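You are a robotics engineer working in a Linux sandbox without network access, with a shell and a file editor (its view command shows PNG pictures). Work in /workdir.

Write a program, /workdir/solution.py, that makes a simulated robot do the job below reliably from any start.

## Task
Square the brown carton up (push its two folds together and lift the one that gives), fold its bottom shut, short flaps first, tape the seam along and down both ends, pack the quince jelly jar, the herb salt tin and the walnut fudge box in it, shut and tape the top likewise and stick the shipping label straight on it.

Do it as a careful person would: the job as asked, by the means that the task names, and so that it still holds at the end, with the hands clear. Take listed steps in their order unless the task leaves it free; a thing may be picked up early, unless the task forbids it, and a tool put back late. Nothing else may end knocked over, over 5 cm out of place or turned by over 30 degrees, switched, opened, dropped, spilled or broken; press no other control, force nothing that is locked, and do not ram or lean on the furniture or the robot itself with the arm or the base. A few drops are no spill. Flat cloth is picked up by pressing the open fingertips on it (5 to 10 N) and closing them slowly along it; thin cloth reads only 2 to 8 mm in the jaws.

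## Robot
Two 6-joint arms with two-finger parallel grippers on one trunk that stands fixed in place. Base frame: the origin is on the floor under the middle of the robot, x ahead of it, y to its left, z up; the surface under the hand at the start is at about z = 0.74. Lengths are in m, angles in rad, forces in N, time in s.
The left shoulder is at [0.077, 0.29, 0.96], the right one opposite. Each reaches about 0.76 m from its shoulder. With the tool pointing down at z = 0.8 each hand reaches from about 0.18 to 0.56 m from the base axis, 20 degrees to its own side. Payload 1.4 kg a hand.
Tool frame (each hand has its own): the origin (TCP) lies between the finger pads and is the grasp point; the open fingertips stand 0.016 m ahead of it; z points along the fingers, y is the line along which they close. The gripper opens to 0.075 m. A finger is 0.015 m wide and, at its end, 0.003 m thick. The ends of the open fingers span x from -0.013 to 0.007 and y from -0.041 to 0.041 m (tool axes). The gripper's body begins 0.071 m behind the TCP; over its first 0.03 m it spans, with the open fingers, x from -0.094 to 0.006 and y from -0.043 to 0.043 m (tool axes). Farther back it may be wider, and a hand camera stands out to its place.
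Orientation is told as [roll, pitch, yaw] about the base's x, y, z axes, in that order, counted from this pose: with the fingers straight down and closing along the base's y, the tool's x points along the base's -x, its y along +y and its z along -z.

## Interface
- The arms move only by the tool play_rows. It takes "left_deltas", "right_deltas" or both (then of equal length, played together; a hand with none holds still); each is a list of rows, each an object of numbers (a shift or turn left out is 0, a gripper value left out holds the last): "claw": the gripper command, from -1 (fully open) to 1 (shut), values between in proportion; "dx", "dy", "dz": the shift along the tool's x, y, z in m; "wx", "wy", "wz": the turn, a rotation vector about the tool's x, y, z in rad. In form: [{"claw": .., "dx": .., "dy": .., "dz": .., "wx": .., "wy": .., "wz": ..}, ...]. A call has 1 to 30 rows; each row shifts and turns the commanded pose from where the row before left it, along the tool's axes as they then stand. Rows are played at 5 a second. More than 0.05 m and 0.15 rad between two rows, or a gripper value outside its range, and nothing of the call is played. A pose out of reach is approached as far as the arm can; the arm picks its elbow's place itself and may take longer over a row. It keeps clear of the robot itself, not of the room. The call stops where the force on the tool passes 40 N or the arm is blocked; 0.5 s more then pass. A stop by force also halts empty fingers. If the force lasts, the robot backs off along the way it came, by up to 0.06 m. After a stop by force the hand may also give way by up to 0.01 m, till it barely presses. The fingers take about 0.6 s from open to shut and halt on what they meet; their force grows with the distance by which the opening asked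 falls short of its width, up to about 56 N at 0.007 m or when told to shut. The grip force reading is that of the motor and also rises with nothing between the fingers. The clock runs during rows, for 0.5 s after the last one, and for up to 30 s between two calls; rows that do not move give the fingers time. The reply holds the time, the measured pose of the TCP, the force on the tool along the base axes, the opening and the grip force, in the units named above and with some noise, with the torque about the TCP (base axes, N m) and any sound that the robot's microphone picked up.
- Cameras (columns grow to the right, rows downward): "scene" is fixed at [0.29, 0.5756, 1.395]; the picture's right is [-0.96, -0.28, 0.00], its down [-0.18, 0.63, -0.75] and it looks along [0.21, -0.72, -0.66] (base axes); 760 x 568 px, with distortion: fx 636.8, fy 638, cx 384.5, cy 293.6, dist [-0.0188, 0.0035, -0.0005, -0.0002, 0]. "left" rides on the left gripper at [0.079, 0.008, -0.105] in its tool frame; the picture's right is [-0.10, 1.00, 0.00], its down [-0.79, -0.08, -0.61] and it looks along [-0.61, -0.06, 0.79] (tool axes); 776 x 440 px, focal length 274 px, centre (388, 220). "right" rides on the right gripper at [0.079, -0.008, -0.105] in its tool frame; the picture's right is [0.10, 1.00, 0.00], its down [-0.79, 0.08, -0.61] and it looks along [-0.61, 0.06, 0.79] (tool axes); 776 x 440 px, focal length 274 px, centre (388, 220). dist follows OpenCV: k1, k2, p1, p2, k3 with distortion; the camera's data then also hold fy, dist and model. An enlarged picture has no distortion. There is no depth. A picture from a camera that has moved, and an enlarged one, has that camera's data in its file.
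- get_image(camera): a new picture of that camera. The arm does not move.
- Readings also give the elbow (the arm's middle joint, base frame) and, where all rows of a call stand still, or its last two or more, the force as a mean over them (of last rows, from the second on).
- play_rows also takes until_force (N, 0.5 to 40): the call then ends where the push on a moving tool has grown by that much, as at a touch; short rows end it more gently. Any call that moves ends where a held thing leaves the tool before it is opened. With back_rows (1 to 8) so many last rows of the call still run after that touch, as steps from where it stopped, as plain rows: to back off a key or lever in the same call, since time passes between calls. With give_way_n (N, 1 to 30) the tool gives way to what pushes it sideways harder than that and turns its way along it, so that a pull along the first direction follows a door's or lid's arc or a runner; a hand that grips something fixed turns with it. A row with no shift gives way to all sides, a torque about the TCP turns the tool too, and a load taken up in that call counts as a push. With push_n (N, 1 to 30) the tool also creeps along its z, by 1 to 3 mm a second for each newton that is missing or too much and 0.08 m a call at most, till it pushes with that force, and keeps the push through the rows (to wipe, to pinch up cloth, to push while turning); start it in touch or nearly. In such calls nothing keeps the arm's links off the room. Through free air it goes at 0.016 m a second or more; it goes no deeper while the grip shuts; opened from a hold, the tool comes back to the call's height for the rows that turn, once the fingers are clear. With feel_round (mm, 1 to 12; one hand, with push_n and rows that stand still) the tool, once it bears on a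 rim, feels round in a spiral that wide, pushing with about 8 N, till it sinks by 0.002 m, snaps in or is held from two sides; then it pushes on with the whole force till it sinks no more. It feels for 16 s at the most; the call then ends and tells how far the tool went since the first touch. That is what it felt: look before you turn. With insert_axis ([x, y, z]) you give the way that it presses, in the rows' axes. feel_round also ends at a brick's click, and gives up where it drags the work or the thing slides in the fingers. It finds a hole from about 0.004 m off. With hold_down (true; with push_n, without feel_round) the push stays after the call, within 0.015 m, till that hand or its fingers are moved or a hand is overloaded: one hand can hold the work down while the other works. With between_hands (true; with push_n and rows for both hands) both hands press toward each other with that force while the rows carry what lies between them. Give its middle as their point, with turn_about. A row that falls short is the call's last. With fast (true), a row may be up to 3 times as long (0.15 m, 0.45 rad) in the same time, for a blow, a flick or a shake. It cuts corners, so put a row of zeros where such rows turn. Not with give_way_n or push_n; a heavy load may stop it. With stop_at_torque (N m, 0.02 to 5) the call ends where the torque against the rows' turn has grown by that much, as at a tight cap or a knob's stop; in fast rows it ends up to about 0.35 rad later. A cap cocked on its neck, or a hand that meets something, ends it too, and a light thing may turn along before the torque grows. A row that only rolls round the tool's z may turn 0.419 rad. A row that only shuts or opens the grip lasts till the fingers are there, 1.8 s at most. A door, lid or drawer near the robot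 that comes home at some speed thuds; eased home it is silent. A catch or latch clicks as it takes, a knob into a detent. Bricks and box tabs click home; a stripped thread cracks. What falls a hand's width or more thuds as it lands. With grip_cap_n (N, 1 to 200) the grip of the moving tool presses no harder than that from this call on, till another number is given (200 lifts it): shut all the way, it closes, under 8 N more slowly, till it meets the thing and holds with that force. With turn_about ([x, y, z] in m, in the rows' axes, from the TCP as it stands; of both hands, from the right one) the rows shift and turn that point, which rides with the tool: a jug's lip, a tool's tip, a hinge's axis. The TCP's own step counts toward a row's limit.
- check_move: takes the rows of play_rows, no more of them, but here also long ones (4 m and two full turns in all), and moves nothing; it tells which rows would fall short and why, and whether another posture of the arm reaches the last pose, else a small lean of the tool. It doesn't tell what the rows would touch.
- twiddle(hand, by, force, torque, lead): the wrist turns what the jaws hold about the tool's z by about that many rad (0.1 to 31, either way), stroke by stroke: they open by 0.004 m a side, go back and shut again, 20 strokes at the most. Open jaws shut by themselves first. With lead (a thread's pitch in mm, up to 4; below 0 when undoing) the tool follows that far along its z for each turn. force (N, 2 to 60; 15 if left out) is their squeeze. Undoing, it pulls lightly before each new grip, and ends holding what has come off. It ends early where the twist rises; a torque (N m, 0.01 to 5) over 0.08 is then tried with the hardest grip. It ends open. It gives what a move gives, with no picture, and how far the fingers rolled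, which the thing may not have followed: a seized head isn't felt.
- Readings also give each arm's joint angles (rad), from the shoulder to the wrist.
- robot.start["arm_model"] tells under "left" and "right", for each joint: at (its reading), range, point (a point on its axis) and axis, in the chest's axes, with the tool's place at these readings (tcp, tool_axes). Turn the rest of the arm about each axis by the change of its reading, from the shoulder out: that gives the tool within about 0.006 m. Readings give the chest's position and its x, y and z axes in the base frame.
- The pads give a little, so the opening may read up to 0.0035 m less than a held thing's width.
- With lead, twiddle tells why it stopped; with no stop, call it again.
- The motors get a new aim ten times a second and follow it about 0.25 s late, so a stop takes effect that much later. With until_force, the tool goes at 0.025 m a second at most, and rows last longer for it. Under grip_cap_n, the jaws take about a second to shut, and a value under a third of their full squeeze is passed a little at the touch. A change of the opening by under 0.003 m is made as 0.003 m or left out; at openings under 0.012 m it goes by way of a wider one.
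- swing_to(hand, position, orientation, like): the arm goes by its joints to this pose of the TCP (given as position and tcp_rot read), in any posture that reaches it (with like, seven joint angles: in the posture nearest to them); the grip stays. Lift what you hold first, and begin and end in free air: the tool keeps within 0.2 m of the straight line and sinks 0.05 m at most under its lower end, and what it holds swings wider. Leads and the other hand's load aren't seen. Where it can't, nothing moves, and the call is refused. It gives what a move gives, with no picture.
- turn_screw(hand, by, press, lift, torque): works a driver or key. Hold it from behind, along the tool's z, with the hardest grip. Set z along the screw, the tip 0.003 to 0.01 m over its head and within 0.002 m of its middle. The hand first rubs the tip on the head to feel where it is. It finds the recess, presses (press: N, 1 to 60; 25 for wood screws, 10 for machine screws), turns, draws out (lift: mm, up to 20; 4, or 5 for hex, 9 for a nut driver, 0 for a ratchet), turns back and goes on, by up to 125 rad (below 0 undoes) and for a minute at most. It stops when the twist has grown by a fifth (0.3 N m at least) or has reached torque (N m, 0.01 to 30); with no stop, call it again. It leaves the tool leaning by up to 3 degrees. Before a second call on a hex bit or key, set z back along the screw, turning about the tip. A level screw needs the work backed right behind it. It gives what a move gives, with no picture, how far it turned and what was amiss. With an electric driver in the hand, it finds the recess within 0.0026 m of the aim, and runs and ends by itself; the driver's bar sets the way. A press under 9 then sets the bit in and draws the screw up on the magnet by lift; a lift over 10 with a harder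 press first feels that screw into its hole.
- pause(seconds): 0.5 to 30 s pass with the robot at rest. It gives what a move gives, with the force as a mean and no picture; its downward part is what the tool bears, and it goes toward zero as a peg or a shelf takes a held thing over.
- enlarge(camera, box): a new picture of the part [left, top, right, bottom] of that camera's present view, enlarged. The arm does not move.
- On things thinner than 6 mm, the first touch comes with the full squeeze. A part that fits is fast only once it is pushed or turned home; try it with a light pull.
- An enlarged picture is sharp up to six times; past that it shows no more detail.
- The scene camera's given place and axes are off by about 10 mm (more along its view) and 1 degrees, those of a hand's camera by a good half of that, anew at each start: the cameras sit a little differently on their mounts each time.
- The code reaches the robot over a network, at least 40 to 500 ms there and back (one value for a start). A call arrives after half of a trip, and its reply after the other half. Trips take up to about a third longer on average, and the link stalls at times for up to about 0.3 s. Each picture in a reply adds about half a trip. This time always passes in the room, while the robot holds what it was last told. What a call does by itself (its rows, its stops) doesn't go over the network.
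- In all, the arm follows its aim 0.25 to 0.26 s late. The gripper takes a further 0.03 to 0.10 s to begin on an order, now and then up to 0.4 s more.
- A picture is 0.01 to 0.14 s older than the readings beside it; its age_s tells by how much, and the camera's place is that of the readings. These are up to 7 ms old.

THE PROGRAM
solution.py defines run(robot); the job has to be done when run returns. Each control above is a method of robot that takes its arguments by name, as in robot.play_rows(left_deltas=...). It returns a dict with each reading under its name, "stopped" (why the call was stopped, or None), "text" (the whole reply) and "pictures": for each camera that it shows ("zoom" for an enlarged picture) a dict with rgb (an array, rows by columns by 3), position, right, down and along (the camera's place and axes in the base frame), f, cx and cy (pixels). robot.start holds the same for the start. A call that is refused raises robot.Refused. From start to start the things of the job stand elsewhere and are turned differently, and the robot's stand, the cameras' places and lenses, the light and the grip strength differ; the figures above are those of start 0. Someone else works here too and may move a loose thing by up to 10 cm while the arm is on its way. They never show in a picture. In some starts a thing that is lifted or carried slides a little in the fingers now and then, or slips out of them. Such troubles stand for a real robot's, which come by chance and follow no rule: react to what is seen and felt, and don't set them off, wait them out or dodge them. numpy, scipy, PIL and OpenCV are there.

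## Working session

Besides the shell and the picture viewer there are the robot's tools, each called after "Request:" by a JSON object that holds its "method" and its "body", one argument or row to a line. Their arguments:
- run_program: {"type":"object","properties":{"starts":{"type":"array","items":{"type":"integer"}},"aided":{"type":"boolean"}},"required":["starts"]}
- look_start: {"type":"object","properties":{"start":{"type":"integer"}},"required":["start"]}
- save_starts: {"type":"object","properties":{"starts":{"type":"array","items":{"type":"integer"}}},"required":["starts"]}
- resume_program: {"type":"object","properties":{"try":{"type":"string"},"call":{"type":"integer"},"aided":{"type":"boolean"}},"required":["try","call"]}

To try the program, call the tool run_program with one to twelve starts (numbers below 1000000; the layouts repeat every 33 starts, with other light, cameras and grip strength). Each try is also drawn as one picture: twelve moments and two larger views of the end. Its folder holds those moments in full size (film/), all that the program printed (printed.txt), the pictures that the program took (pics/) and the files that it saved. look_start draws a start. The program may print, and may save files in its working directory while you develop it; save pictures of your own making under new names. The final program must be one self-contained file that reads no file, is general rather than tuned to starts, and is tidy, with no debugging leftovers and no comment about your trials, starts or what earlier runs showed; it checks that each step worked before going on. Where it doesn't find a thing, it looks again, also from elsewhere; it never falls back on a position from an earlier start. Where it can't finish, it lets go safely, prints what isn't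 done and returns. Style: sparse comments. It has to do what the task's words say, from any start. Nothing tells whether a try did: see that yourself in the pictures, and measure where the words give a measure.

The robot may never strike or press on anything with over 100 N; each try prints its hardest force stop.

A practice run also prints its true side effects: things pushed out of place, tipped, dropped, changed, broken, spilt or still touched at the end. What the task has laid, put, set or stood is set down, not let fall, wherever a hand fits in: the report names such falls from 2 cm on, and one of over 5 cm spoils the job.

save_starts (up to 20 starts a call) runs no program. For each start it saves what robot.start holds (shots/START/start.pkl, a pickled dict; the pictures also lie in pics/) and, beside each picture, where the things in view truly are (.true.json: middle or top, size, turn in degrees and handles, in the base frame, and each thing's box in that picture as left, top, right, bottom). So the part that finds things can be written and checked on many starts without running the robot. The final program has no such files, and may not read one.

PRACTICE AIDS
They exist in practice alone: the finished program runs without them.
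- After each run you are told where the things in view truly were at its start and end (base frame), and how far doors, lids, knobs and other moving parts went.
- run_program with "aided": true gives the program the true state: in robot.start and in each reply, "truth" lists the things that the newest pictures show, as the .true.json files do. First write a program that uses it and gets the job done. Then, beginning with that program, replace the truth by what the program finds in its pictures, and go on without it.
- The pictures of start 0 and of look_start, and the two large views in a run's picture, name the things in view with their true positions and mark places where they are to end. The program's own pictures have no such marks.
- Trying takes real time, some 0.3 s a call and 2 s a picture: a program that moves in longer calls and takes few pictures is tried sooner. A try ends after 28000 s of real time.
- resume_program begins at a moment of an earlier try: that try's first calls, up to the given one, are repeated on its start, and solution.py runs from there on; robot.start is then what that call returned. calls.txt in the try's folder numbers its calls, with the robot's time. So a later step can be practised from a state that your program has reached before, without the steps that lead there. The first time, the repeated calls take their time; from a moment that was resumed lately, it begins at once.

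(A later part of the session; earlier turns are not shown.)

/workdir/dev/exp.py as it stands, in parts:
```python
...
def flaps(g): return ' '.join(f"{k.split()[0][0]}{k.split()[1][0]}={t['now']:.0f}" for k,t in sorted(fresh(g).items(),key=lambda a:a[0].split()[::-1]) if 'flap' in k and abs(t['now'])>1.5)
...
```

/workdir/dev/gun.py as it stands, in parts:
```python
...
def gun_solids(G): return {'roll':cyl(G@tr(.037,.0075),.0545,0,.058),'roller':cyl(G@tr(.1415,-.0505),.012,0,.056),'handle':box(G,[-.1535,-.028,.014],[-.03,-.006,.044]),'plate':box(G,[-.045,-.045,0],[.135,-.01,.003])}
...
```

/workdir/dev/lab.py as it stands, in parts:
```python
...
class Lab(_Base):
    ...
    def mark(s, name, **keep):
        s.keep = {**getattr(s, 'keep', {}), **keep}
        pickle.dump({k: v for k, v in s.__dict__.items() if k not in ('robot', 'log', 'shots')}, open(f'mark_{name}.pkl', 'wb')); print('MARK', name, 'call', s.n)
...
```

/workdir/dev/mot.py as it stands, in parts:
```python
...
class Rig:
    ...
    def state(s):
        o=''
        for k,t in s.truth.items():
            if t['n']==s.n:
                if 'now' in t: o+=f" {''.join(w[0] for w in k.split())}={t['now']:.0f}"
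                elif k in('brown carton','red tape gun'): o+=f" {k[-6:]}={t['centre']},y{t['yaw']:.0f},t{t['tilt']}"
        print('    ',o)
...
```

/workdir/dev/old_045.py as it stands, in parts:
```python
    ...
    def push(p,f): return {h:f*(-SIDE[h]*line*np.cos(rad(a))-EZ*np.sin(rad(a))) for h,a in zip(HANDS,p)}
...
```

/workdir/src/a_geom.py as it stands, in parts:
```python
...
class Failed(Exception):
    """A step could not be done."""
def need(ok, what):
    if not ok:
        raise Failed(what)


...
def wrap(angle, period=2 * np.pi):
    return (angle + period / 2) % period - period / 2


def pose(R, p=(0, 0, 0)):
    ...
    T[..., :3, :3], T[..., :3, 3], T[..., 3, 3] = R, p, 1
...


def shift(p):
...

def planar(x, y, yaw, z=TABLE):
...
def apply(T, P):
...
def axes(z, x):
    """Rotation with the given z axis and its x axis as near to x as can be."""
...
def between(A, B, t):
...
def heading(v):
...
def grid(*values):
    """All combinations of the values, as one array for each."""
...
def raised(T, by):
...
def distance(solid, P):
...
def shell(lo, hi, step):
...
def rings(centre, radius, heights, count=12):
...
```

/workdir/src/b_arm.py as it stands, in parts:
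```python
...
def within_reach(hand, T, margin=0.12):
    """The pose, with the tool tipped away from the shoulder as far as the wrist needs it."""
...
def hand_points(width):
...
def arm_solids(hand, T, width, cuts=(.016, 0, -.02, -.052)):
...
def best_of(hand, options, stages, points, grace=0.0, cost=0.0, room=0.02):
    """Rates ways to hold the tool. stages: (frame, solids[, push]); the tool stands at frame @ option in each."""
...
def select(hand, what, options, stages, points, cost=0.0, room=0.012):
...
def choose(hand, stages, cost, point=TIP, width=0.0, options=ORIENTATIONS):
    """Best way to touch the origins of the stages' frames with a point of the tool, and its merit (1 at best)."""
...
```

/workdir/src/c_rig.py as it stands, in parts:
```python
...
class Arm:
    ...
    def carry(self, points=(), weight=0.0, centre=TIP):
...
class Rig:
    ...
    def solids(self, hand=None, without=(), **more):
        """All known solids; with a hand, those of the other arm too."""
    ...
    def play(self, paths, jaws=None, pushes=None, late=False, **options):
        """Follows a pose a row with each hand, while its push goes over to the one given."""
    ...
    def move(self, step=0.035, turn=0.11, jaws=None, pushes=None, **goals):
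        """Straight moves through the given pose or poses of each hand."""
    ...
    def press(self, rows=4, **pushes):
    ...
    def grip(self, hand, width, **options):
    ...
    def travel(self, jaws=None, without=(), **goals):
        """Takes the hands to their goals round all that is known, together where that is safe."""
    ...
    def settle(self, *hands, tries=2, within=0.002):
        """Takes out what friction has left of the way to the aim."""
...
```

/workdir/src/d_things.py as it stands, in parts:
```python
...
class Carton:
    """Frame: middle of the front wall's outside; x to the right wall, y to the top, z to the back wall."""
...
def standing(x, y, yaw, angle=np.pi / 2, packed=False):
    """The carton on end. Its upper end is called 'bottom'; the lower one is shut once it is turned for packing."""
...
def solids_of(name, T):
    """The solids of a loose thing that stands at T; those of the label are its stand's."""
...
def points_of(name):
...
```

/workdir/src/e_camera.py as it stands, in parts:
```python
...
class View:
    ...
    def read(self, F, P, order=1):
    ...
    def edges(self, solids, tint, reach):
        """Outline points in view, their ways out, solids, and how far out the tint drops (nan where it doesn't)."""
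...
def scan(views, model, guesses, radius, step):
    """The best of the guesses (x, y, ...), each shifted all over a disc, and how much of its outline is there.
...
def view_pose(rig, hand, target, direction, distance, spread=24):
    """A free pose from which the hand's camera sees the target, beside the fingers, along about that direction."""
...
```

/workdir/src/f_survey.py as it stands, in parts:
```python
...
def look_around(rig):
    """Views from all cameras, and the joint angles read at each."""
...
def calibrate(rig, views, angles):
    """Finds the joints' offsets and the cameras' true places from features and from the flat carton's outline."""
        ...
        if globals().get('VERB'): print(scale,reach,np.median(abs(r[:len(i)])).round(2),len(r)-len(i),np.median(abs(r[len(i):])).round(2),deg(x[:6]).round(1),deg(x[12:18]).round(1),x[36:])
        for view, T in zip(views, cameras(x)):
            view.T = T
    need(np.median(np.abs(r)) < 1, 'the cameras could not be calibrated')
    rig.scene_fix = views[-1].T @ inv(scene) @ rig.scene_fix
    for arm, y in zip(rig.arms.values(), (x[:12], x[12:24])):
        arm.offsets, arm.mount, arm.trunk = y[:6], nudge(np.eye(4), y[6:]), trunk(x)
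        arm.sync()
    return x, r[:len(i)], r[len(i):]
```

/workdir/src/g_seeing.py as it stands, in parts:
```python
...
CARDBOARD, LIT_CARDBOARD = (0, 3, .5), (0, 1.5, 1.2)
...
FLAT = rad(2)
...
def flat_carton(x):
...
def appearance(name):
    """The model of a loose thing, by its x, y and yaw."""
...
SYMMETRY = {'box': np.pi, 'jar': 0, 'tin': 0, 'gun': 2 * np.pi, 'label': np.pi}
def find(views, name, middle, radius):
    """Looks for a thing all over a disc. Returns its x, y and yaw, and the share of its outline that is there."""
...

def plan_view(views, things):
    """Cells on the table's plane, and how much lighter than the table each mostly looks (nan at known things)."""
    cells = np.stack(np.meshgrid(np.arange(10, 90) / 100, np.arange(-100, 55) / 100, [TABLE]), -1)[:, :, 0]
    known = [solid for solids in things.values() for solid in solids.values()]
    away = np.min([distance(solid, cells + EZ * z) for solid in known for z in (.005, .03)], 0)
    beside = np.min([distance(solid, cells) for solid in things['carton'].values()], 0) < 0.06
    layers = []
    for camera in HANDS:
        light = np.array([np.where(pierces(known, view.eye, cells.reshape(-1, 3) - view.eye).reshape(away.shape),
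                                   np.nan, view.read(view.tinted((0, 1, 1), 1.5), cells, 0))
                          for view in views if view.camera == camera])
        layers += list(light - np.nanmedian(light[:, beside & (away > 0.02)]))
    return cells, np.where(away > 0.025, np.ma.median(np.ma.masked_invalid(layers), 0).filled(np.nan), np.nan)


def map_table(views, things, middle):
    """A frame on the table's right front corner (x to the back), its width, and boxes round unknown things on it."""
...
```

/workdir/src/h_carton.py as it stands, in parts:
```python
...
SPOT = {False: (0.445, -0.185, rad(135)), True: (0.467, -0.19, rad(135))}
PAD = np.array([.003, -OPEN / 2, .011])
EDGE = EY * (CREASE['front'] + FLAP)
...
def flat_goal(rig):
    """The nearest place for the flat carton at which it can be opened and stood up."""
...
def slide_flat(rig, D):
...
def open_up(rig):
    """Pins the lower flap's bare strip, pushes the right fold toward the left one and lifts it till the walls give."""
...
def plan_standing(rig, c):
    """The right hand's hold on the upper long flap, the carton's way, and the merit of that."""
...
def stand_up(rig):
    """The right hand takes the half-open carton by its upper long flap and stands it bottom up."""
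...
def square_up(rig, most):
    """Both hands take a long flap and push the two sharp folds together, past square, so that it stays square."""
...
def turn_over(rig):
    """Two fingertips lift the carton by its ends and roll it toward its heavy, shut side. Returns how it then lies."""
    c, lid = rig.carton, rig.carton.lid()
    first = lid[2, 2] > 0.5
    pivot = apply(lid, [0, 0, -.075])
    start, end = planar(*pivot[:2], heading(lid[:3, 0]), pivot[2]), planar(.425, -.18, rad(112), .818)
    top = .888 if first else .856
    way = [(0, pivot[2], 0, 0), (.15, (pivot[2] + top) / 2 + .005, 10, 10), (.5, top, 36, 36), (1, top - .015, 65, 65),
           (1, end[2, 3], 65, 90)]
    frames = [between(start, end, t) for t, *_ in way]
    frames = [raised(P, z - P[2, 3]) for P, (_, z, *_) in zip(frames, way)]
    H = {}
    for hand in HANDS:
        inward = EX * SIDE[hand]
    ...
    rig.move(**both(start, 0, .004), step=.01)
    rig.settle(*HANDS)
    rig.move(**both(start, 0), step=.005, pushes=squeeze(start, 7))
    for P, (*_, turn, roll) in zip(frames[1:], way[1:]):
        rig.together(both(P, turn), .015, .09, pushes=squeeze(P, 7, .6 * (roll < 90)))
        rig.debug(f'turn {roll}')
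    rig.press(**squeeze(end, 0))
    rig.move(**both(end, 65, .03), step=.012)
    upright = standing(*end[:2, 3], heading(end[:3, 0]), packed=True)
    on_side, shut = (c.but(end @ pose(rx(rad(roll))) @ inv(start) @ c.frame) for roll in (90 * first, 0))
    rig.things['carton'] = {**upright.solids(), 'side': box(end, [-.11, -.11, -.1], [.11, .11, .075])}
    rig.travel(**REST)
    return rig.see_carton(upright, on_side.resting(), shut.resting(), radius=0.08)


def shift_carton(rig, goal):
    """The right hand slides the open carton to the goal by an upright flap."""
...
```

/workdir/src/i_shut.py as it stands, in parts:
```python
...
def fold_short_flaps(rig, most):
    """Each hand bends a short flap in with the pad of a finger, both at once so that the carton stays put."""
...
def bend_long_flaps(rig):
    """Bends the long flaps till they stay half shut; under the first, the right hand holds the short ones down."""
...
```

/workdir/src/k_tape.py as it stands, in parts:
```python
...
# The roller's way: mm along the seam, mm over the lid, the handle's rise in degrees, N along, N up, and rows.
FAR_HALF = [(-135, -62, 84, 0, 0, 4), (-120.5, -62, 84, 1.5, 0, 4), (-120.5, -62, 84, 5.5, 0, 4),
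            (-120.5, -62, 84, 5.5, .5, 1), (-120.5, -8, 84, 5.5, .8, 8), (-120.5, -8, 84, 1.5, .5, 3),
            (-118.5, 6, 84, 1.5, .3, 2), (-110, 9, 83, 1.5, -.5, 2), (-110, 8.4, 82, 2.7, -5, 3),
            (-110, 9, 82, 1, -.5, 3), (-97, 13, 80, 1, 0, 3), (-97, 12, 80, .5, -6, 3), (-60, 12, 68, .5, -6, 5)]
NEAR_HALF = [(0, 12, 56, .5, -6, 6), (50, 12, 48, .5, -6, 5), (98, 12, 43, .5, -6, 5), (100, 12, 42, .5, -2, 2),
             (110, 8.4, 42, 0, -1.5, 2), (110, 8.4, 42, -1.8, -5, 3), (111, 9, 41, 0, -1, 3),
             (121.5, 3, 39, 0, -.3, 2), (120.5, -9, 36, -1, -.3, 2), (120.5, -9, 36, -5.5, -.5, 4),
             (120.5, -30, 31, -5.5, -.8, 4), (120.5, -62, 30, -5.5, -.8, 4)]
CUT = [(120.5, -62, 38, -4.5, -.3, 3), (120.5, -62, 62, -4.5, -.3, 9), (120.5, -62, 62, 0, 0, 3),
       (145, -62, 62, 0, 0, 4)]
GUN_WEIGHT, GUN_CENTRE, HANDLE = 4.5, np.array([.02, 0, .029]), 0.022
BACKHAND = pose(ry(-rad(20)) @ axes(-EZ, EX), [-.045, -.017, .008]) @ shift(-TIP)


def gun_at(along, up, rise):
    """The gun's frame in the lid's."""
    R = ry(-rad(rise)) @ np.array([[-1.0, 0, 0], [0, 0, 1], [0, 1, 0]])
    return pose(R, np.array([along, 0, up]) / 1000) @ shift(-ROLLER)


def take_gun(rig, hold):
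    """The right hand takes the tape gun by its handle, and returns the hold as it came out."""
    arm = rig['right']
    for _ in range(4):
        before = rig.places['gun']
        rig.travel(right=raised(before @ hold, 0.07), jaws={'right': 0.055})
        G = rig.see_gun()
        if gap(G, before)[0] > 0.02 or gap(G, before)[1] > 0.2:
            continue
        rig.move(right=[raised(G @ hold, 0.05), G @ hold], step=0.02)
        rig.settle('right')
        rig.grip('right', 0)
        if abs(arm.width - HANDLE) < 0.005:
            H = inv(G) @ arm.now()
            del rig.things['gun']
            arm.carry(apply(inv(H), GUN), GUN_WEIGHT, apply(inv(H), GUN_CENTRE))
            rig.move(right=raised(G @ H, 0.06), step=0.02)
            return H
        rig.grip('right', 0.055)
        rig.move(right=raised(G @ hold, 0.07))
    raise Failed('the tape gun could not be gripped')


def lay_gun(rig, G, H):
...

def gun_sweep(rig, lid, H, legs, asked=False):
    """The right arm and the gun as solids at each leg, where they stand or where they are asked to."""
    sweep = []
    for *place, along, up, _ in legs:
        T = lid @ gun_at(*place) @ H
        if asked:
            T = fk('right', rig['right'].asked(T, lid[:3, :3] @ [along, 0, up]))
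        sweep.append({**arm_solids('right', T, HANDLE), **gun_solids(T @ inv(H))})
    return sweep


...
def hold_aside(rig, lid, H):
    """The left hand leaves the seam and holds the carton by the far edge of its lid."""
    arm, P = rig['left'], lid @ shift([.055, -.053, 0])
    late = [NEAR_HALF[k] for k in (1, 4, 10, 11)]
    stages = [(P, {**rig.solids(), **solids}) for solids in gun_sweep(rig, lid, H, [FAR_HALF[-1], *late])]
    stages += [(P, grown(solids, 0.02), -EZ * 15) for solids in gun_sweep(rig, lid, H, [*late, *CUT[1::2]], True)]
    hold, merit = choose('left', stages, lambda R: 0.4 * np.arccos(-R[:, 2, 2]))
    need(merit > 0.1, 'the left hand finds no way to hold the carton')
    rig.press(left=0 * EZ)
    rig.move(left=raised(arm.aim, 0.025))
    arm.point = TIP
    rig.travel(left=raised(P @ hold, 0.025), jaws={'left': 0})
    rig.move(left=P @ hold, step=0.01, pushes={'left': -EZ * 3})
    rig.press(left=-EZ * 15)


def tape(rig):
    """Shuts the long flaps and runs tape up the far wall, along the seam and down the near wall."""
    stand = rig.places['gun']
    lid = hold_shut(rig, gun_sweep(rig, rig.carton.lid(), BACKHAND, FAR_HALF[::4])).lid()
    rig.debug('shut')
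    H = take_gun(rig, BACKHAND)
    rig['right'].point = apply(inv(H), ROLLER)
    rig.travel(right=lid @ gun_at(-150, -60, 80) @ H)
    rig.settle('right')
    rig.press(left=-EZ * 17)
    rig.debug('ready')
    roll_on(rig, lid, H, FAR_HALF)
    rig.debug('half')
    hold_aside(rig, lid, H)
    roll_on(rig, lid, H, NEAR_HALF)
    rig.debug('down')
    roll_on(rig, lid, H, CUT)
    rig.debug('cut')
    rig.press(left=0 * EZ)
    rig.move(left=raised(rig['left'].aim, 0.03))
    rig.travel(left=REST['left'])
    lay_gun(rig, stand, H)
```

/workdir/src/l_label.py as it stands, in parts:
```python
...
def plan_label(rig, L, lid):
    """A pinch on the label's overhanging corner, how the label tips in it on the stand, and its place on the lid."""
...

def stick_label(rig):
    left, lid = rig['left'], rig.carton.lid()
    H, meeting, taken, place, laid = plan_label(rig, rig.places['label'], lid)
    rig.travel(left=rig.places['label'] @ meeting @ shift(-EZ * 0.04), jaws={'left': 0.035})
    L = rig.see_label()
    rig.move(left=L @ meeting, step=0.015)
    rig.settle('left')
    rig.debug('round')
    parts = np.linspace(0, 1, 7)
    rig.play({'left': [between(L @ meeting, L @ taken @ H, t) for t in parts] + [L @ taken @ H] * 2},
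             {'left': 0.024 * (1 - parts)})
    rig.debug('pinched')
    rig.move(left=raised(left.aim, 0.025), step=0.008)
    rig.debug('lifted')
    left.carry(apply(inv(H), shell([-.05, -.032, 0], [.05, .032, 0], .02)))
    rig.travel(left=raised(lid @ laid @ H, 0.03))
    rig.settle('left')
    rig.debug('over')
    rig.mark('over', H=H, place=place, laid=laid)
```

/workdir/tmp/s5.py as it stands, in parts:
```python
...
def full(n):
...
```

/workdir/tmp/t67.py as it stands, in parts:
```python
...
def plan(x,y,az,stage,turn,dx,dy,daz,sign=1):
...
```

```bash
cd /workdir; cat > src/j_pack.py <<'E'
# ---------------------------------------------------------------- loose things

# For each: its width in the jaws, their opening, their squeeze, its weight and its centre of mass.
GRIPS = {'box': (.05, OPEN, 12, 1.2, (0, 0, .018)), 'jar': (.054, OPEN, 25, 2.2, (0, 0, .037)),
         'tin': (.052, OPEN, 20, 1.2, (0, 0, .03)), 'gun': (.022, .055, 200, 4.5, (.02, 0, .029))}
# For each good: its place on the carton's floor, its lean toward the middle, the tool's pitch, and the grip's place.
STOWAGE = {'box': ((0, -.038), -20, -5, .01), 'jar': ((0, .034), 12, 10, 0), 'tin': ((.067, .03), 12, 5, 0)}
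FLOOR = 2 * CARD + 0.0005


def over(rig, hand, name, G):
    return [(raised(G, up), rig.solids(None, [name])) for up in (0, .06)]


def pick_up(rig, hand, name, holds, cost=0.0):
    """Takes a thing with the best of the holds and lifts it a little. Returns the hold as it came out."""
    arm, (width, jaws, squeeze, weight, centre) = rig[hand], GRIPS[name]
    for _ in range(5):
        before = rig.places[name]
        roll = np.abs(ik(hand, before @ holds)[0][:, 5]) * 0.05
        H = holds[select(hand, f'take the {name}', holds, over(rig, hand, name, before), hand_points(jaws), cost + roll)]
        rig.travel(**{hand: raised(before @ H, 0.065)}, jaws={hand: jaws})
        G = rig.see(name, hand)
        if (np.array(gap(G, before)) > [0.02, 0.2]).any():
            continue
        if not rig.move(**{hand: [raised(G @ H, 0.045), G @ H]}, step=0.02):
            rig.settle(hand)
            rig.grip(hand, 0, grip_cap_n=squeeze)
            if abs(arm.width - width) < 0.006:
                H = inv(G) @ arm.now()
                arm.carry(apply(inv(H), points_of(name)), weight, apply(inv(H), centre))
                del rig.things[name]
                rig.move(**{hand: raised(G @ H, 0.03)}, step=0.02)
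                return H
        rig.grip(hand, jaws)
        rig.move(**{hand: raised(G @ H, 0.065)})
    raise Failed(f'the {name} could not be gripped')


def let_go(rig, hand, width):
    rig[hand].carry()
    rig[hand].point = TIP
    rig.play({hand: [rig[hand].aim] * 4}, {hand: width}, grip_cap_n=200)


def put_down(rig, hand, name, G, H):
    rig.travel(**{hand: raised(G @ H, 0.03)})
    rig.move(**{hand: raised(G @ H, 0.004)}, step=0.012)
    rig[hand].carry()
    rig.move(**{hand: raised(G @ H, -0.001)}, step=0.005)
    let_go(rig, hand, GRIPS[name][1])
    rig.move(**{hand: raised(G @ H, 0.065)})
    rig.note(name, G)
    rig.see(name, hand)


def holds_on(name, pitches, along=0.0):
    """The tool's poses on a good, with the fingertips a little under its top, and the pitch of each."""
    yaw, pitch = grid((0, 180) if name == 'box' else range(0, 360, 15), pitches)
    R = rz(rad(yaw)) @ ry(rad(pitch)) @ axes(-EZ, EX)
    depth = 0.018 if name == 'box' else 0.023
    return pose(R, rz(rad(yaw)) @ EX * along + EZ * (GOODS[name][2] - depth)) @ shift(-TIP), pitch


def move_good(rig, name, spots, cost, suits=lambda G: True):
    """The left hand takes a good to the cheapest free spot that suits."""
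    holds, pitch = holds_on(name, range(-55, 16, 10))
    radius, P = np.hypot(*GOODS[name][:2]) / 2, np.c_[spots, np.full(len(spots), TABLE + 0.015)]
    cost = cost + 8 * np.maximum(0, radius + 0.035 - rig.room(P, [name]))
    spots = spots[np.argsort(cost + 99 * (rig.on_table(P) < radius / 2 + 0.02))][:40]
    H = pick_up(rig, 'left', name, holds, np.abs(pitch + 20) * .004)
    turns = pose(rz(rad(np.arange(0, 360, 10))))
    for spot in spots:
        G = planar(*spot, 0)
        k, merit = best_of('left', turns @ H, over(rig, 'left', name, G), hand_points(OPEN), 0,
                           np.abs(ik('left', G @ turns @ H)[0][:, 5]) * 0.1, 0.012)
        if merit > 0.5 and suits(G @ turns[k]):
            return put_down(rig, 'left', name, G @ turns[k], H)
    put_down(rig, 'left', name, rig.places[name], H)
    raise Failed(f'there is no room for the {name}')


def make_room(rig, flat):
    """Moves the goods that stand where the carton will pass."""
    half = Carton(flat, rad(45))
    states = [Carton(flat, FLAT), Carton(flat, rad(105)), *plan_standing(rig, half)[1],
              *(standing(*SPOT[False], rad(angle)) for angle in (45, 90, 140)), standing(*TURNED)]
    swept = np.vstack([state.points() for state in states])
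    spots = np.c_[tuple(grid(np.arange(.27, .55, .02), np.arange(0, .42, .02)))]
    for name in sorted(GOODS, key=lambda name: -rig.places[name][1, 3]):
        low = swept[swept[:, 2] < TABLE + GOODS[name][2] + 0.03]
        if distance(rig.things[name][''], low).min() < 0.025:
            away = np.linalg.norm(spots[:, None] - low[:, :2], axis=2).min(1) - GOODS[name][0] / 2
            near = np.linalg.norm(spots - rig.places[name][:2, 3], axis=1)
            move_good(rig, name, spots, near + 10 * np.maximum(0, 0.05 - away))


def stow(rig, name):
    """The right hand sets a good down in the carton, leaning so that the hand stays clear of the walls."""
    (x, y), lean, pitch, along = STOWAGE[name]
    holds = holds_on(name, [pitch], along)[0]

    def in_reach(G):
        return best_of('right', holds, over(rig, 'right', name, G), hand_points(OPEN), room=0.012)[1] > 0.6

    if not in_reach(rig.places[name]):
        spots = np.c_[tuple(grid(np.arange(.29, .46, .02), np.arange(-.06, .1, .02)))]
        move_good(rig, name, spots, np.linalg.norm(spots - [.32, -.02], axis=1), in_reach)
    rig.travel(left=REST['left'])
    pick_up(rig, 'right', name, holds)
    lid = rig.see_carton(rig.carton).lid()
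    floor = planar(*lid[:2, 3], heading(lid[:3, 0]), TABLE + FLOOR)
    edge = -np.sign(y) * GOODS[name][1] / 2 * EY

    def inside(up, part):
        T = floor @ shift(np.array([x, y * part, up]) + edge) @ pose(rx(rad(lean) * part)) @ shift(-edge)
        return within_reach('right', T @ holds[0])

    way = [inside(*point) for point in ((.205, 0), (.15, 0), (.1, .3), (.06, .75), (.015, 1))]
    rig.travel(right=way[0])
    rig.move(right=way[1:], step=0.025)
    rig.settle('right')
    rig.move(right=inside(-0.002, 1), step=0.008)
    let_go(rig, 'right', GOODS[name][1] + 0.01)
    rig.move(right=[inside(0, 1) @ shift(-EZ * 0.03), *way[2:0:-1], inside(0.18, 0)], step=0.025)
    rig.travel(right=REST['right'])
E
python - <<'E'
s=open('/workdir/src/k_tape.py').read()
a=s.index("GUN_WEIGHT, GUN_CENTRE"); b=s.index("def gun_at")
s=s[:a]+'''BACKHAND = pose(ry(-rad(20)) @ axes(-EZ, EX), [-.045, -.017, .008]) @ shift(-TIP)
FOREHANDS = pose(ry(-rad(np.arange(10, 36, 6.0))) @ axes(-EZ, -EX), [-.06, -.017, .012]) @ shift(-TIP)


'''+s[b:]
a=s.index("def take_gun"); b=s.index("def gun_sweep")
s=s[:a]+'''def stage_gun(rig, flat):
    """Lays the tape gun aside, turned so that the right hand can take it as it has to for taping."""
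    G, points = rig.places['gun'], points_of('gun')
    x, y, yaw = grid(np.arange(.3, .53, .02), np.arange(-.74, -.5, .02), rad(np.arange(0, 61, 10)))
    spots = pose(rz(yaw), np.c_[x, y, 0 * x + TABLE])
    P = apply(spots, points[::2])
    busy = np.vstack([apply(flat, [[.3, -.1, 0], [.3, 0, 0], [.26, .12, 0]]), [*SPOT[False][:2], TABLE] + rings([0, 0], .2, [0])])
    away = np.linalg.norm(P[:, :, None, :2] - busy[:, :2], axis=3).min((1, 2))
    cost = 8 * np.maximum(0, 0.1 - away) + np.hypot(x - .37, y + .66)
    cost += 99 * ((rig.on_table(apply(spots, [.03, 0, 0])) < 0.05) | (rig.room(P, ['gun']).min(1) < 0.02))
    best = (-9, None, None)
    for k in np.argsort(cost)[:150]:
        stages = over(rig, 'right', 'gun', spots[k])
        if 1 - cost[k] > best[0] and (merit := best_of('right', BACKHAND[None], stages, hand_points(.055))[1]) > 0.3:
            j, other = best_of('right', FOREHANDS, stages + over(rig, 'right', 'gun', G), hand_points(.055), room=.012)
            best = max(best, (min(merit, other) - cost[k], spots[k], j), key=lambda plan: plan[0])
    need(best[0] > -1, 'there is no room for the tape gun')
    H = pick_up(rig, 'right', 'gun', FOREHANDS, 0.1 * np.abs(np.arange(len(FOREHANDS)) - best[2]))
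    home = rig.places['gun']
    put_down(rig, 'right', 'gun', best[1], H)
    return home


def return_gun(rig, home):
    stages = over(rig, 'right', 'gun', home)
    merits = [best_of('right', H[None], stages, hand_points(.055), room=.012)[1] for H in FOREHANDS]
    put_down(rig, 'right', 'gun', home, pick_up(rig, 'right', 'gun', FOREHANDS, -np.array(merits)))


'''+s[b:]
s=s.replace("arm_solids('right', T, HANDLE), **gun_solids(T @ inv(H))","arm_solids('right', T, GRIPS['gun'][0]), **solids_of('gun', T @ inv(H))")
s=s.replace("H = take_gun(rig, BACKHAND)","H = pick_up(rig, 'right', 'gun', BACKHAND[None])")
s=s.replace("lay_gun(rig, stand, H)","put_down(rig, 'right', 'gun', stand, H)")
a=s.index("FAR_HALF = "); b=s.index("BACKHAND =")
s=s[:a]+'''FAR_HALF = [(-135, -62, 84, 0, 0, 4), (-120.5, -62, 84, 1.5, 0, 4), (-120.5, -62, 84, 5.5, 0, 4),
            (-120.5, -62, 84, 5.5, .5, 4), (-120.5, -8, 84, 5.5, .8, 8), (-120.5, -8, 84, 5.5, .8, 4),
            (-120.5, -8, 84, 1.5, .5, 3), (-118.5, 6, 84, 1.5, .3, 3), (-110, 9, 83, 1.5, -.5, 3),
            (-110, 8.4, 82, 2.7, -5, 3), (-110, 8.4, 82, 2.7, -5, 4), (-110, 9, 82, 1, -.5, 3), (-97, 13, 80, 1, 0, 3),
            (-97, 13, 80, 1, 0, 2), (-97, 12, 80, .5, -6, 3), (-97, 12, 80, .5, -6, 3), (-60, 12, 68, .5, -6, 5)]
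NEAR_HALF = [(0, 12, 56, .5, -6, 6), (50, 12, 48, .5, -6, 5), (98, 12, 43, .5, -6, 5), (98, 12, 43, .5, -6, 3),
             (100, 12, 42, .5, -2, 2), (110, 8.4, 42, 0, -1.5, 3), (110, 8.4, 42, -1.8, -5, 3),
             (110, 8.4, 42, -1.8, -5, 4), (111, 9, 41, 0, -1, 3), (121.5, 3, 39, 0, -.3, 3), (120.5, -9, 36, -1, -.3, 3),
             (120.5, -9, 36, -5.5, -.5, 4), (120.5, -9, 36, -5.5, -.5, 3), (120.5, -30, 31, -5.5, -.8, 4),
             (120.5, -62, 30, -5.5, -.8, 4)]
CUT = [(120.5, -62, 38, -4.5, -.3, 3), (120.5, -62, 62, -4.5, -.3, 9), (120.5, -62, 62, 0, 0, 3),
       (145, -62, 62, 0, 0, 4)]
'''+s[b:]
s=s.replace("for k in (1, 4, 10, 11)]","for k in (1, 6, 13, 14)]").replace("FAR_HALF[::4]","FAR_HALF[::8] + FAR_HALF[4:5]")
open('/workdir/src/k_tape.py','w').write(s)

s=open('/workdir/src/h_carton.py').read()
s=s.replace("PAD = np","TURNED = (0.425, -0.18, rad(112))\nPAD = np").replace("planar(.425, -.18, rad(112), .818)","planar(*TURNED, .818)").replace("standing(*end[:2, 3], heading(end[:3, 0]), packed=True)","standing(*TURNED, packed=True)")
open('/workdir/src/h_carton.py','w').write(s)

s=open('/workdir/src/l_label.py').read()
a=s.index("def stick_label")
s=s[:a]+'''def take_label(rig, lid):
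    """The left hand pinches the label's overhanging corner and lifts it off its stand. Returns the plan for it."""
    for _ in range(4):
        L = raised(rig.see('label', 'left', closely=True), LABEL_HEIGHT)
        H, meeting, taken, place, laid = plan_label(rig, L, lid)
        rig.travel(left=L @ meeting @ shift(-EZ * 0.04), jaws={'left': 0.035})
        rig.move(left=L @ meeting, step=0.015)
        rig.settle('left')
        parts = np.linspace(0, 1, 7)
        rig.play({'left': [between(L @ meeting, L @ taken @ H, t) for t in parts] + [L @ taken @ H] * 2},
                 {'left': 0.024 * (1 - parts)})
        rig.move(left=raised(rig['left'].aim, 0.025), step=0.008)
        rig.debug('lifted')
        rig['left'].carry(apply(inv(H), shell([*-LABEL / 2, 0], [*LABEL / 2, 0], .02)))
        return H, place, laid
    raise Failed('the label could not be taken')


def stick_label(rig):
    """The left hand lays the label on one half of the lid; the right one presses it on, part by part."""
    left, lid = rig['left'], rig.see_carton(rig.carton).lid()
    H, place, laid = take_label(rig, lid)
    D, T = lid @ place, lid @ laid @ H
    low = pose(T[:3, :3], apply(D @ H, TIP) + EZ * .006) @ shift(-TIP)
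    dabs = [D @ shift([u, v, 0]) for u, v in ((.025, 0), (.042, 0), (.008, 0), (-.012, 0), (-.04, 0))]
    stages = [(dabs[0], {**rig.solids(), **arm_solids('left', low, .01)}),
              (raised(dabs[0], .04), {**rig.solids(), **arm_solids('left', raised(T, .03), .01)}),
              (dabs[1], rig.solids()), (dabs[-1], rig.solids())]
    K, merit = choose('right', stages, lambda R: 0.5 * np.arccos(-R[:, 2, 2]))
    need(merit > 0.1, 'the right hand finds no way to press the label on')

    def dab(P):
        rig.move(right=[raised(P @ K, .015), raised(P @ K, .003)], step=.015)
        rig.move(right=P @ K, step=.005, pushes={'right': -EZ * 6})

    def lift():
        rig.press(right=0 * EZ)
        rig.move(right=raised(rig['right'].aim, .015))

    rig.travel(left=raised(T, 0.03))
    rig.settle('left')
    rig.debug('over')
    left.carry()
    rig.move(left=[T, low], step=.008)
    rig.travel(right=raised(dabs[0] @ K, .04), jaws={'right': 0})
    dab(dabs[0])
    rig.play({'left': [low] * 3}, {'left': .008})
    rig.move(left=raised(low, .002) @ shift(-EZ * .04), step=.008)
    rig.travel(left=REST['left'])
    for P in dabs[1:]:
        lift()
        dab(P)
    lift()
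'''
open('/workdir/src/l_label.py','w').write(s)

s=open('/workdir/src/g_seeing.py').read()
s=s.replace('''def plan_view''','''def fit_carton(views, c, radius):
    """Fits the carton's place and folds. Returns it, the share of its outline that is there, and the error left."""
    middle, flat = c.middle(), c.angle == FLAT
    loose = [(name, end) for name in CREASE for end in ENDS if not flat and c.flaps.get((name, end)) != np.pi / 2]
    stiff = flat or len(loose) < 8
    spread = [.02, .02, .15, 1e-4 if flat else .02 if stiff else .15, *(.2 if end == 'bottom' else .06 for _, end in loose)]

    def shaped(x):
        return c.but(planar(*x[:3], 0) @ shift(-middle * [1, 1, 0]) @ c.frame, c.angle + x[3] * (not flat),
                     {key: c.flaps.get(key, 0) + bend for key, bend in zip(loose, x[4:])})

    def model(x):
        s = shaped(x)
        return flat_carton([*s.frame[:2, 3], heading(s.frame[:3, 0])]) if flat else [(list(s.solids().values()), CARDBOARD)]

    x = np.r_[middle[:2], np.zeros(len(spread) - 2)]
    if radius:
        x = scan(views, model, [x + turn * np.eye(len(x))[2] for turn in rad(np.arange(-24, 25, 8))], radius, 0.01)[0]
    x, share, errors = fit(views, model, x, spread, (.02, .012, .008, .005, .004))
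    return shaped(x), share, np.linalg.norm(errors[:4] * [1, 1, .1, .07])


def plan_view''')
open('/workdir/src/g_seeing.py','w').write(s)
E
cat > src/m_job.py <<'E'
# ---------------------------------------------------------------- the job

class Job(Rig):
    """The arms, and what is known of the things on the table."""

    def __init__(self, robot):
        super().__init__(robot)
        self.places, self.carton, self.table, self.width = {}, None, None, None

    def survey(self):
        views, angles = look_around(self)
        flat = calibrate(self, views, angles)
        self.believe(Carton(planar(*flat), FLAT))
        for name, middle in (('gun', (.42, -.48)), *((name, (.47, .1)) for name in (*GOODS, 'label'))):
            x = find(views[::2], name, middle, 0.28)[0]
            self.note(name, planar(*fit(views, appearance(name), x, (.01, .01, .1), (.005, .003))[0]))
        self.table, self.width, self.things['others'] = map_table(views, self.things, self.carton.middle()[:2])

    def on_table(self, P):
        """How far the points lie inside the table's edges."""
        x, y, _ = np.moveaxis(apply(inv(self.table), P), -1, 0)
        return np.minimum(x, np.minimum(y, self.width - y))

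    def room(self, P, without=()):
        """How far the points lie from all things."""
        return np.min([distance(solid, P) for name, solid in self.solids(None, without).items() if name != 'table'], 0)

    def believe(self, carton):
        self.carton, self.things['carton'] = carton, carton.solids()

    def note(self, name, T):
        if name == 'label' and T[0, 0] < 0:
            T = T @ pose(rz(np.pi))
        self.places[name], self.things[name] = T, solids_of(name, T)

    def glance(self, around):
        """Views of the points from the scene camera, and from each hand that happens to have them in sight."""
        views = [self.view('scene', around)]
        for hand, arm in self.arms.items():
            Y = apply(inv(arm.now() @ arm.mount @ arm.lens), around)
            if (np.abs(Y[:, :2]) < Y[:, 2:] * [1.3, .75]).all(1).mean() > 0.3:
                views.append(self.view(hand))
        return views

    def visit(self, hand, target, direction, distance):
        """A view of the target from a free hand, which then goes back; none if it cannot get there."""
        back = self[hand].aim
        if self[hand].push.any() or len(self[hand].load):
            return []
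        try:
            self.travel(**{hand: view_pose(self, hand, target, direction, distance)})
        except Failed:
            return []
        view = self.view(hand)
        self.travel(**{hand: back})
        return [view]

    def see(self, name, hand, closely=False):
        """Finds a loose thing again, first where it was, then all round and from other sides."""
        T = self.places[name]
        x, middle = np.r_[T[:2, 3], heading(T[:3, 0])], T[:3, 3] + EZ * 0.04
        views = self.visit(hand, middle, [.4, 0, -1], 0.22) if closely else [self.view(hand)]
        found, share = fit(views, appearance(name), x, (.02, .02, .2 if SYMMETRY[name] else 1e-6))[:2]
        for radius, side in ((.12, None), (.15, 0), (.25, .5), (.25, -.5)):
            if share > 0.5:
                break
            views += [self.view('scene', middle + shell([-radius] * 3, [radius] * 3, 1))] if side is None else \
                self.visit(hand, middle, [.4, side, -1], 0.36)
            found, share = find(views, name, x[:2], radius)
        need(share > 0.35, f'the {name} is not to be seen')
        self.note(name, planar(*found[:2], x[2] + (wrap(found[2] - x[2], SYMMETRY[name]) if SYMMETRY[name] else 0)))
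        return self.places[name]

    def see_carton(self, *guesses, radius=0.0):
        """Finds the carton in one of the guessed states; looks from other sides as long as it is in doubt."""
        if not radius:
            self.believe(guesses[0])
        P, middle = guesses[0].points(), guesses[0].middle()
        views = self.glance(middle + (P - middle) * (1.3 + 5 * radius))
        for hand, direction in (('right', [.3, .8, -.8]), ('left', [.3, -.8, -.7]), ('right', [.6, .2, -1]), (None, None)):
            carton, share, error = max((fit_carton(views, c, radius) for c in guesses), key=lambda found: found[1])
            self.debug_fit(views, guesses, radius, carton, share, error)
            if not hand or (share > 0.6 and error < 0.0025):
                break
            views += self.visit(hand, middle, direction, 0.36)
            radius = max(radius, 0.12 * (share < 0.45))
        need(share > 0.4, 'the carton is not to be seen as it should stand')
        self.believe(carton)
        return carton


def prepare(rig):
    flat = flat_goal(rig)
    rig.home = stage_gun(rig, flat)
    make_room(rig, flat)
    if gap(flat, rig.carton.frame)[0] > 0.001:
        slide_flat(rig, flat)


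def square(rig):
    for _ in range(4):
        if rig.carton.angle < rad(33):
            open_up(rig)
    need(rig.carton.angle > rad(33), 'the carton does not open')
    rig.mark('half')
    stand_up(rig)
    rig.mark('stood')
    for _ in range(3):
        if rig.carton.angle < rad(85):
            square_up(rig, 150)
    need(abs(rig.carton.angle - np.pi / 2) < rad(9), 'the carton does not stay square')


def shut(rig, most):
    fold_short_flaps(rig, most)
    rig.mark('short%d' % most['left'])
    bend_long_flaps(rig)


def turn(rig):
    for _ in range(4):
        if rig.carton.flaps.get(('front', 'top')) != np.pi / 2:
            turn_over(rig)
    need(rig.carton.flaps.get(('front', 'top')) == np.pi / 2, 'the carton could not be turned over')
    rig.mark('upright')
    shift_carton(rig, standing(*SPOT[True], packed=True))


def pack(rig):
    for name in STOWAGE:
        stow(rig, name)


def finish(rig):
    return_gun(rig, rig.home)
    rig.travel(**REST)


STEPS = [('look round', Job.survey), ('make room', prepare), ('square the carton up', square),
         ('fold the bottom shut', lambda rig: shut(rig, {'left': 140, 'right': 140})), ('tape the bottom', tape),
         ('turn the carton over', turn), ('pack the goods', pack),
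         ('fold the top shut', lambda rig: shut(rig, {'left': 124, 'right': 140})), ('tape the top', tape),
         ('stick the label on', stick_label), ('put the tape gun back', finish)]
E
python - <<'E'
s=open('/workdir/src/f_survey.py').read()
s=s.replace("    return x, r[:len(i)], r[len(i):]\n","    rig.debug_cal(x, r[:len(i)], r[len(i):])\n    return x[36:]\n")
s='\n'.join(l for l in s.split('\n') if 'VERB' not in l)
open('/workdir/src/f_survey.py','w').write(s)
E
sed -n 1,200p dev/old_063.py | grep -n "leg\|roll\|ROLL\|move\|press" | cut -c1-230 | head -30
```

```text
11:    c,n=np.cos(rad(gam)),np.sin(rad(gam)); R=np.array([[-c,-n,0],[0,0,1],[-n,c,0]]); return pose(R,np.array([s,0,z])-R@ROLLER)
22:    def legs(*L): g.check(not g.trace('right',[(at(s*1e-3,z*1e-3,gam),X*fx+EZ*fz,n) for s,z,gam,fx,fz,n in L]),'cut'); g.peek(str(L[-1][:3]),frame=B)
24:    return B,HG,X,at,legs,zoom
27:    g.keep['HG']=HG=shift([0,0,-.003])@g.keep['HG']; g['right'].point=apply(inv(HG),ROLLER); g.keep['B']=g.keep['B']@shift([-.003,0,.001]); L=g['left']
28:    B,HG,X,at,legs,zoom=tools(g); e=120.5
29:    g.press(left=-EZ*17)
30:    legs((-e-15,-62,84,0,0,4),(-e,-62,84,1.5,0,4),(-e,-62,84,5.5,0,4),(-e,-62,84,5.5,.5,1),(-e,-8,84,5.5,.8,8))
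31:    legs((-e,-8,84,1.5,.5,3),(-e+2,6,84,1.5,.3,2),(-110,9,83,1.5,-.5,2),(-110,8.4,82,2.7,-5,3))
32:    legs((-110,9,82,1,-.5,3),(-97,13,80,1,0,3),(-97,12,80,.5,-6,3),(-60,12,68,.5,-6,5)); zoom()
36:    H,m=choose('left',[(P0,with_gun(p)) for p in LATE]+[(P0,arm(p),-EZ*15) for p in LATE]+[(shift(EZ*.03)@P0,with_gun(LATE[0]))],lambda R:off(B[:3,:3]@R,-EZ)*.6); told('press',H,m,P0)
37:    g.press(left=0*EZ); g.move(left=shift(EZ*.03)@L.aim); L.point=TIP; g.travel(left=shift(EZ*.03)@P0@H,jaws={'left':0}); g.move(left=P0@H,step=.01,pushes={'left':-EZ*3}); g.press(left=-EZ*15); g.peek('left on',frame=B); g.mark
39:    B,HG,X,at,legs,zoom=tools(g); e=120.5
44:    H,m=choose('left',st,lambda R:off(B[:3,:3]@R,-EZ)*.4); told('press',H,m,P0)
45:    g.press(left=0*EZ); g.move(left=shift(EZ*.025)@L.aim); g.travel(left=shift(EZ*.025)@P0@H); g.move(left=P0@H,step=.01,pushes={'left':-EZ*3}); g.press(left=-EZ*15); g.peek('left on',frame=B)
46:    legs((0,12,56,.5,-6,6),(50,12,48,.5,-6,5),(98,12,43,.5,-6,5))
47:    legs((100,12,42,.5,-2,2),(110,8.4,42,0,-1.5,2),(110,8.4,42,-1.8,-5,3))
48:    legs((111,9,41,0,-1,3),(e+1,3,39,0,-.3,2),(e,-9,36,-1,-.3,2),(e,-9,36,-5.5,-.5,4))
49:    legs((e,-30,31,-5.5,-.8,4),(e,-62,30,-5.5,-.8,4)); g.mark('down')
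50:    for gam in (38,46,54,62): legs((e,-62,gam,-4.5,-.3,3))
51:    legs((e,-62,62,0,0,3),(e+25,-62,62,0,0,4)); zoom(); g.call('get_image',camera='left'); g.mark('cut')
52:    g.move(right=[at(.145,.04,50),at(-.08,.04,70)]); B0=B; g.keep['B']=B@shift([0,.045,0]); B,HG,X,at,legs,zoom=tools(g)
53:    legs((-90,12,70,0,-1,4),(-90,12,70,0,-6,3),(-80,12,70,.5,-6,3)); s=-80
55:        legs((s,12,65,0,-1,3),(s+d,12,60,.3,-1,4),(s+d,12,60,.3,-6,3),(s+d+8,12,60,.5,-6,3)); s+=d+8
56:    legs((s,12,60,0,0,3),(s,30,60,0,0,3),(s+20,30,55,0,0,3)); zoom()
```

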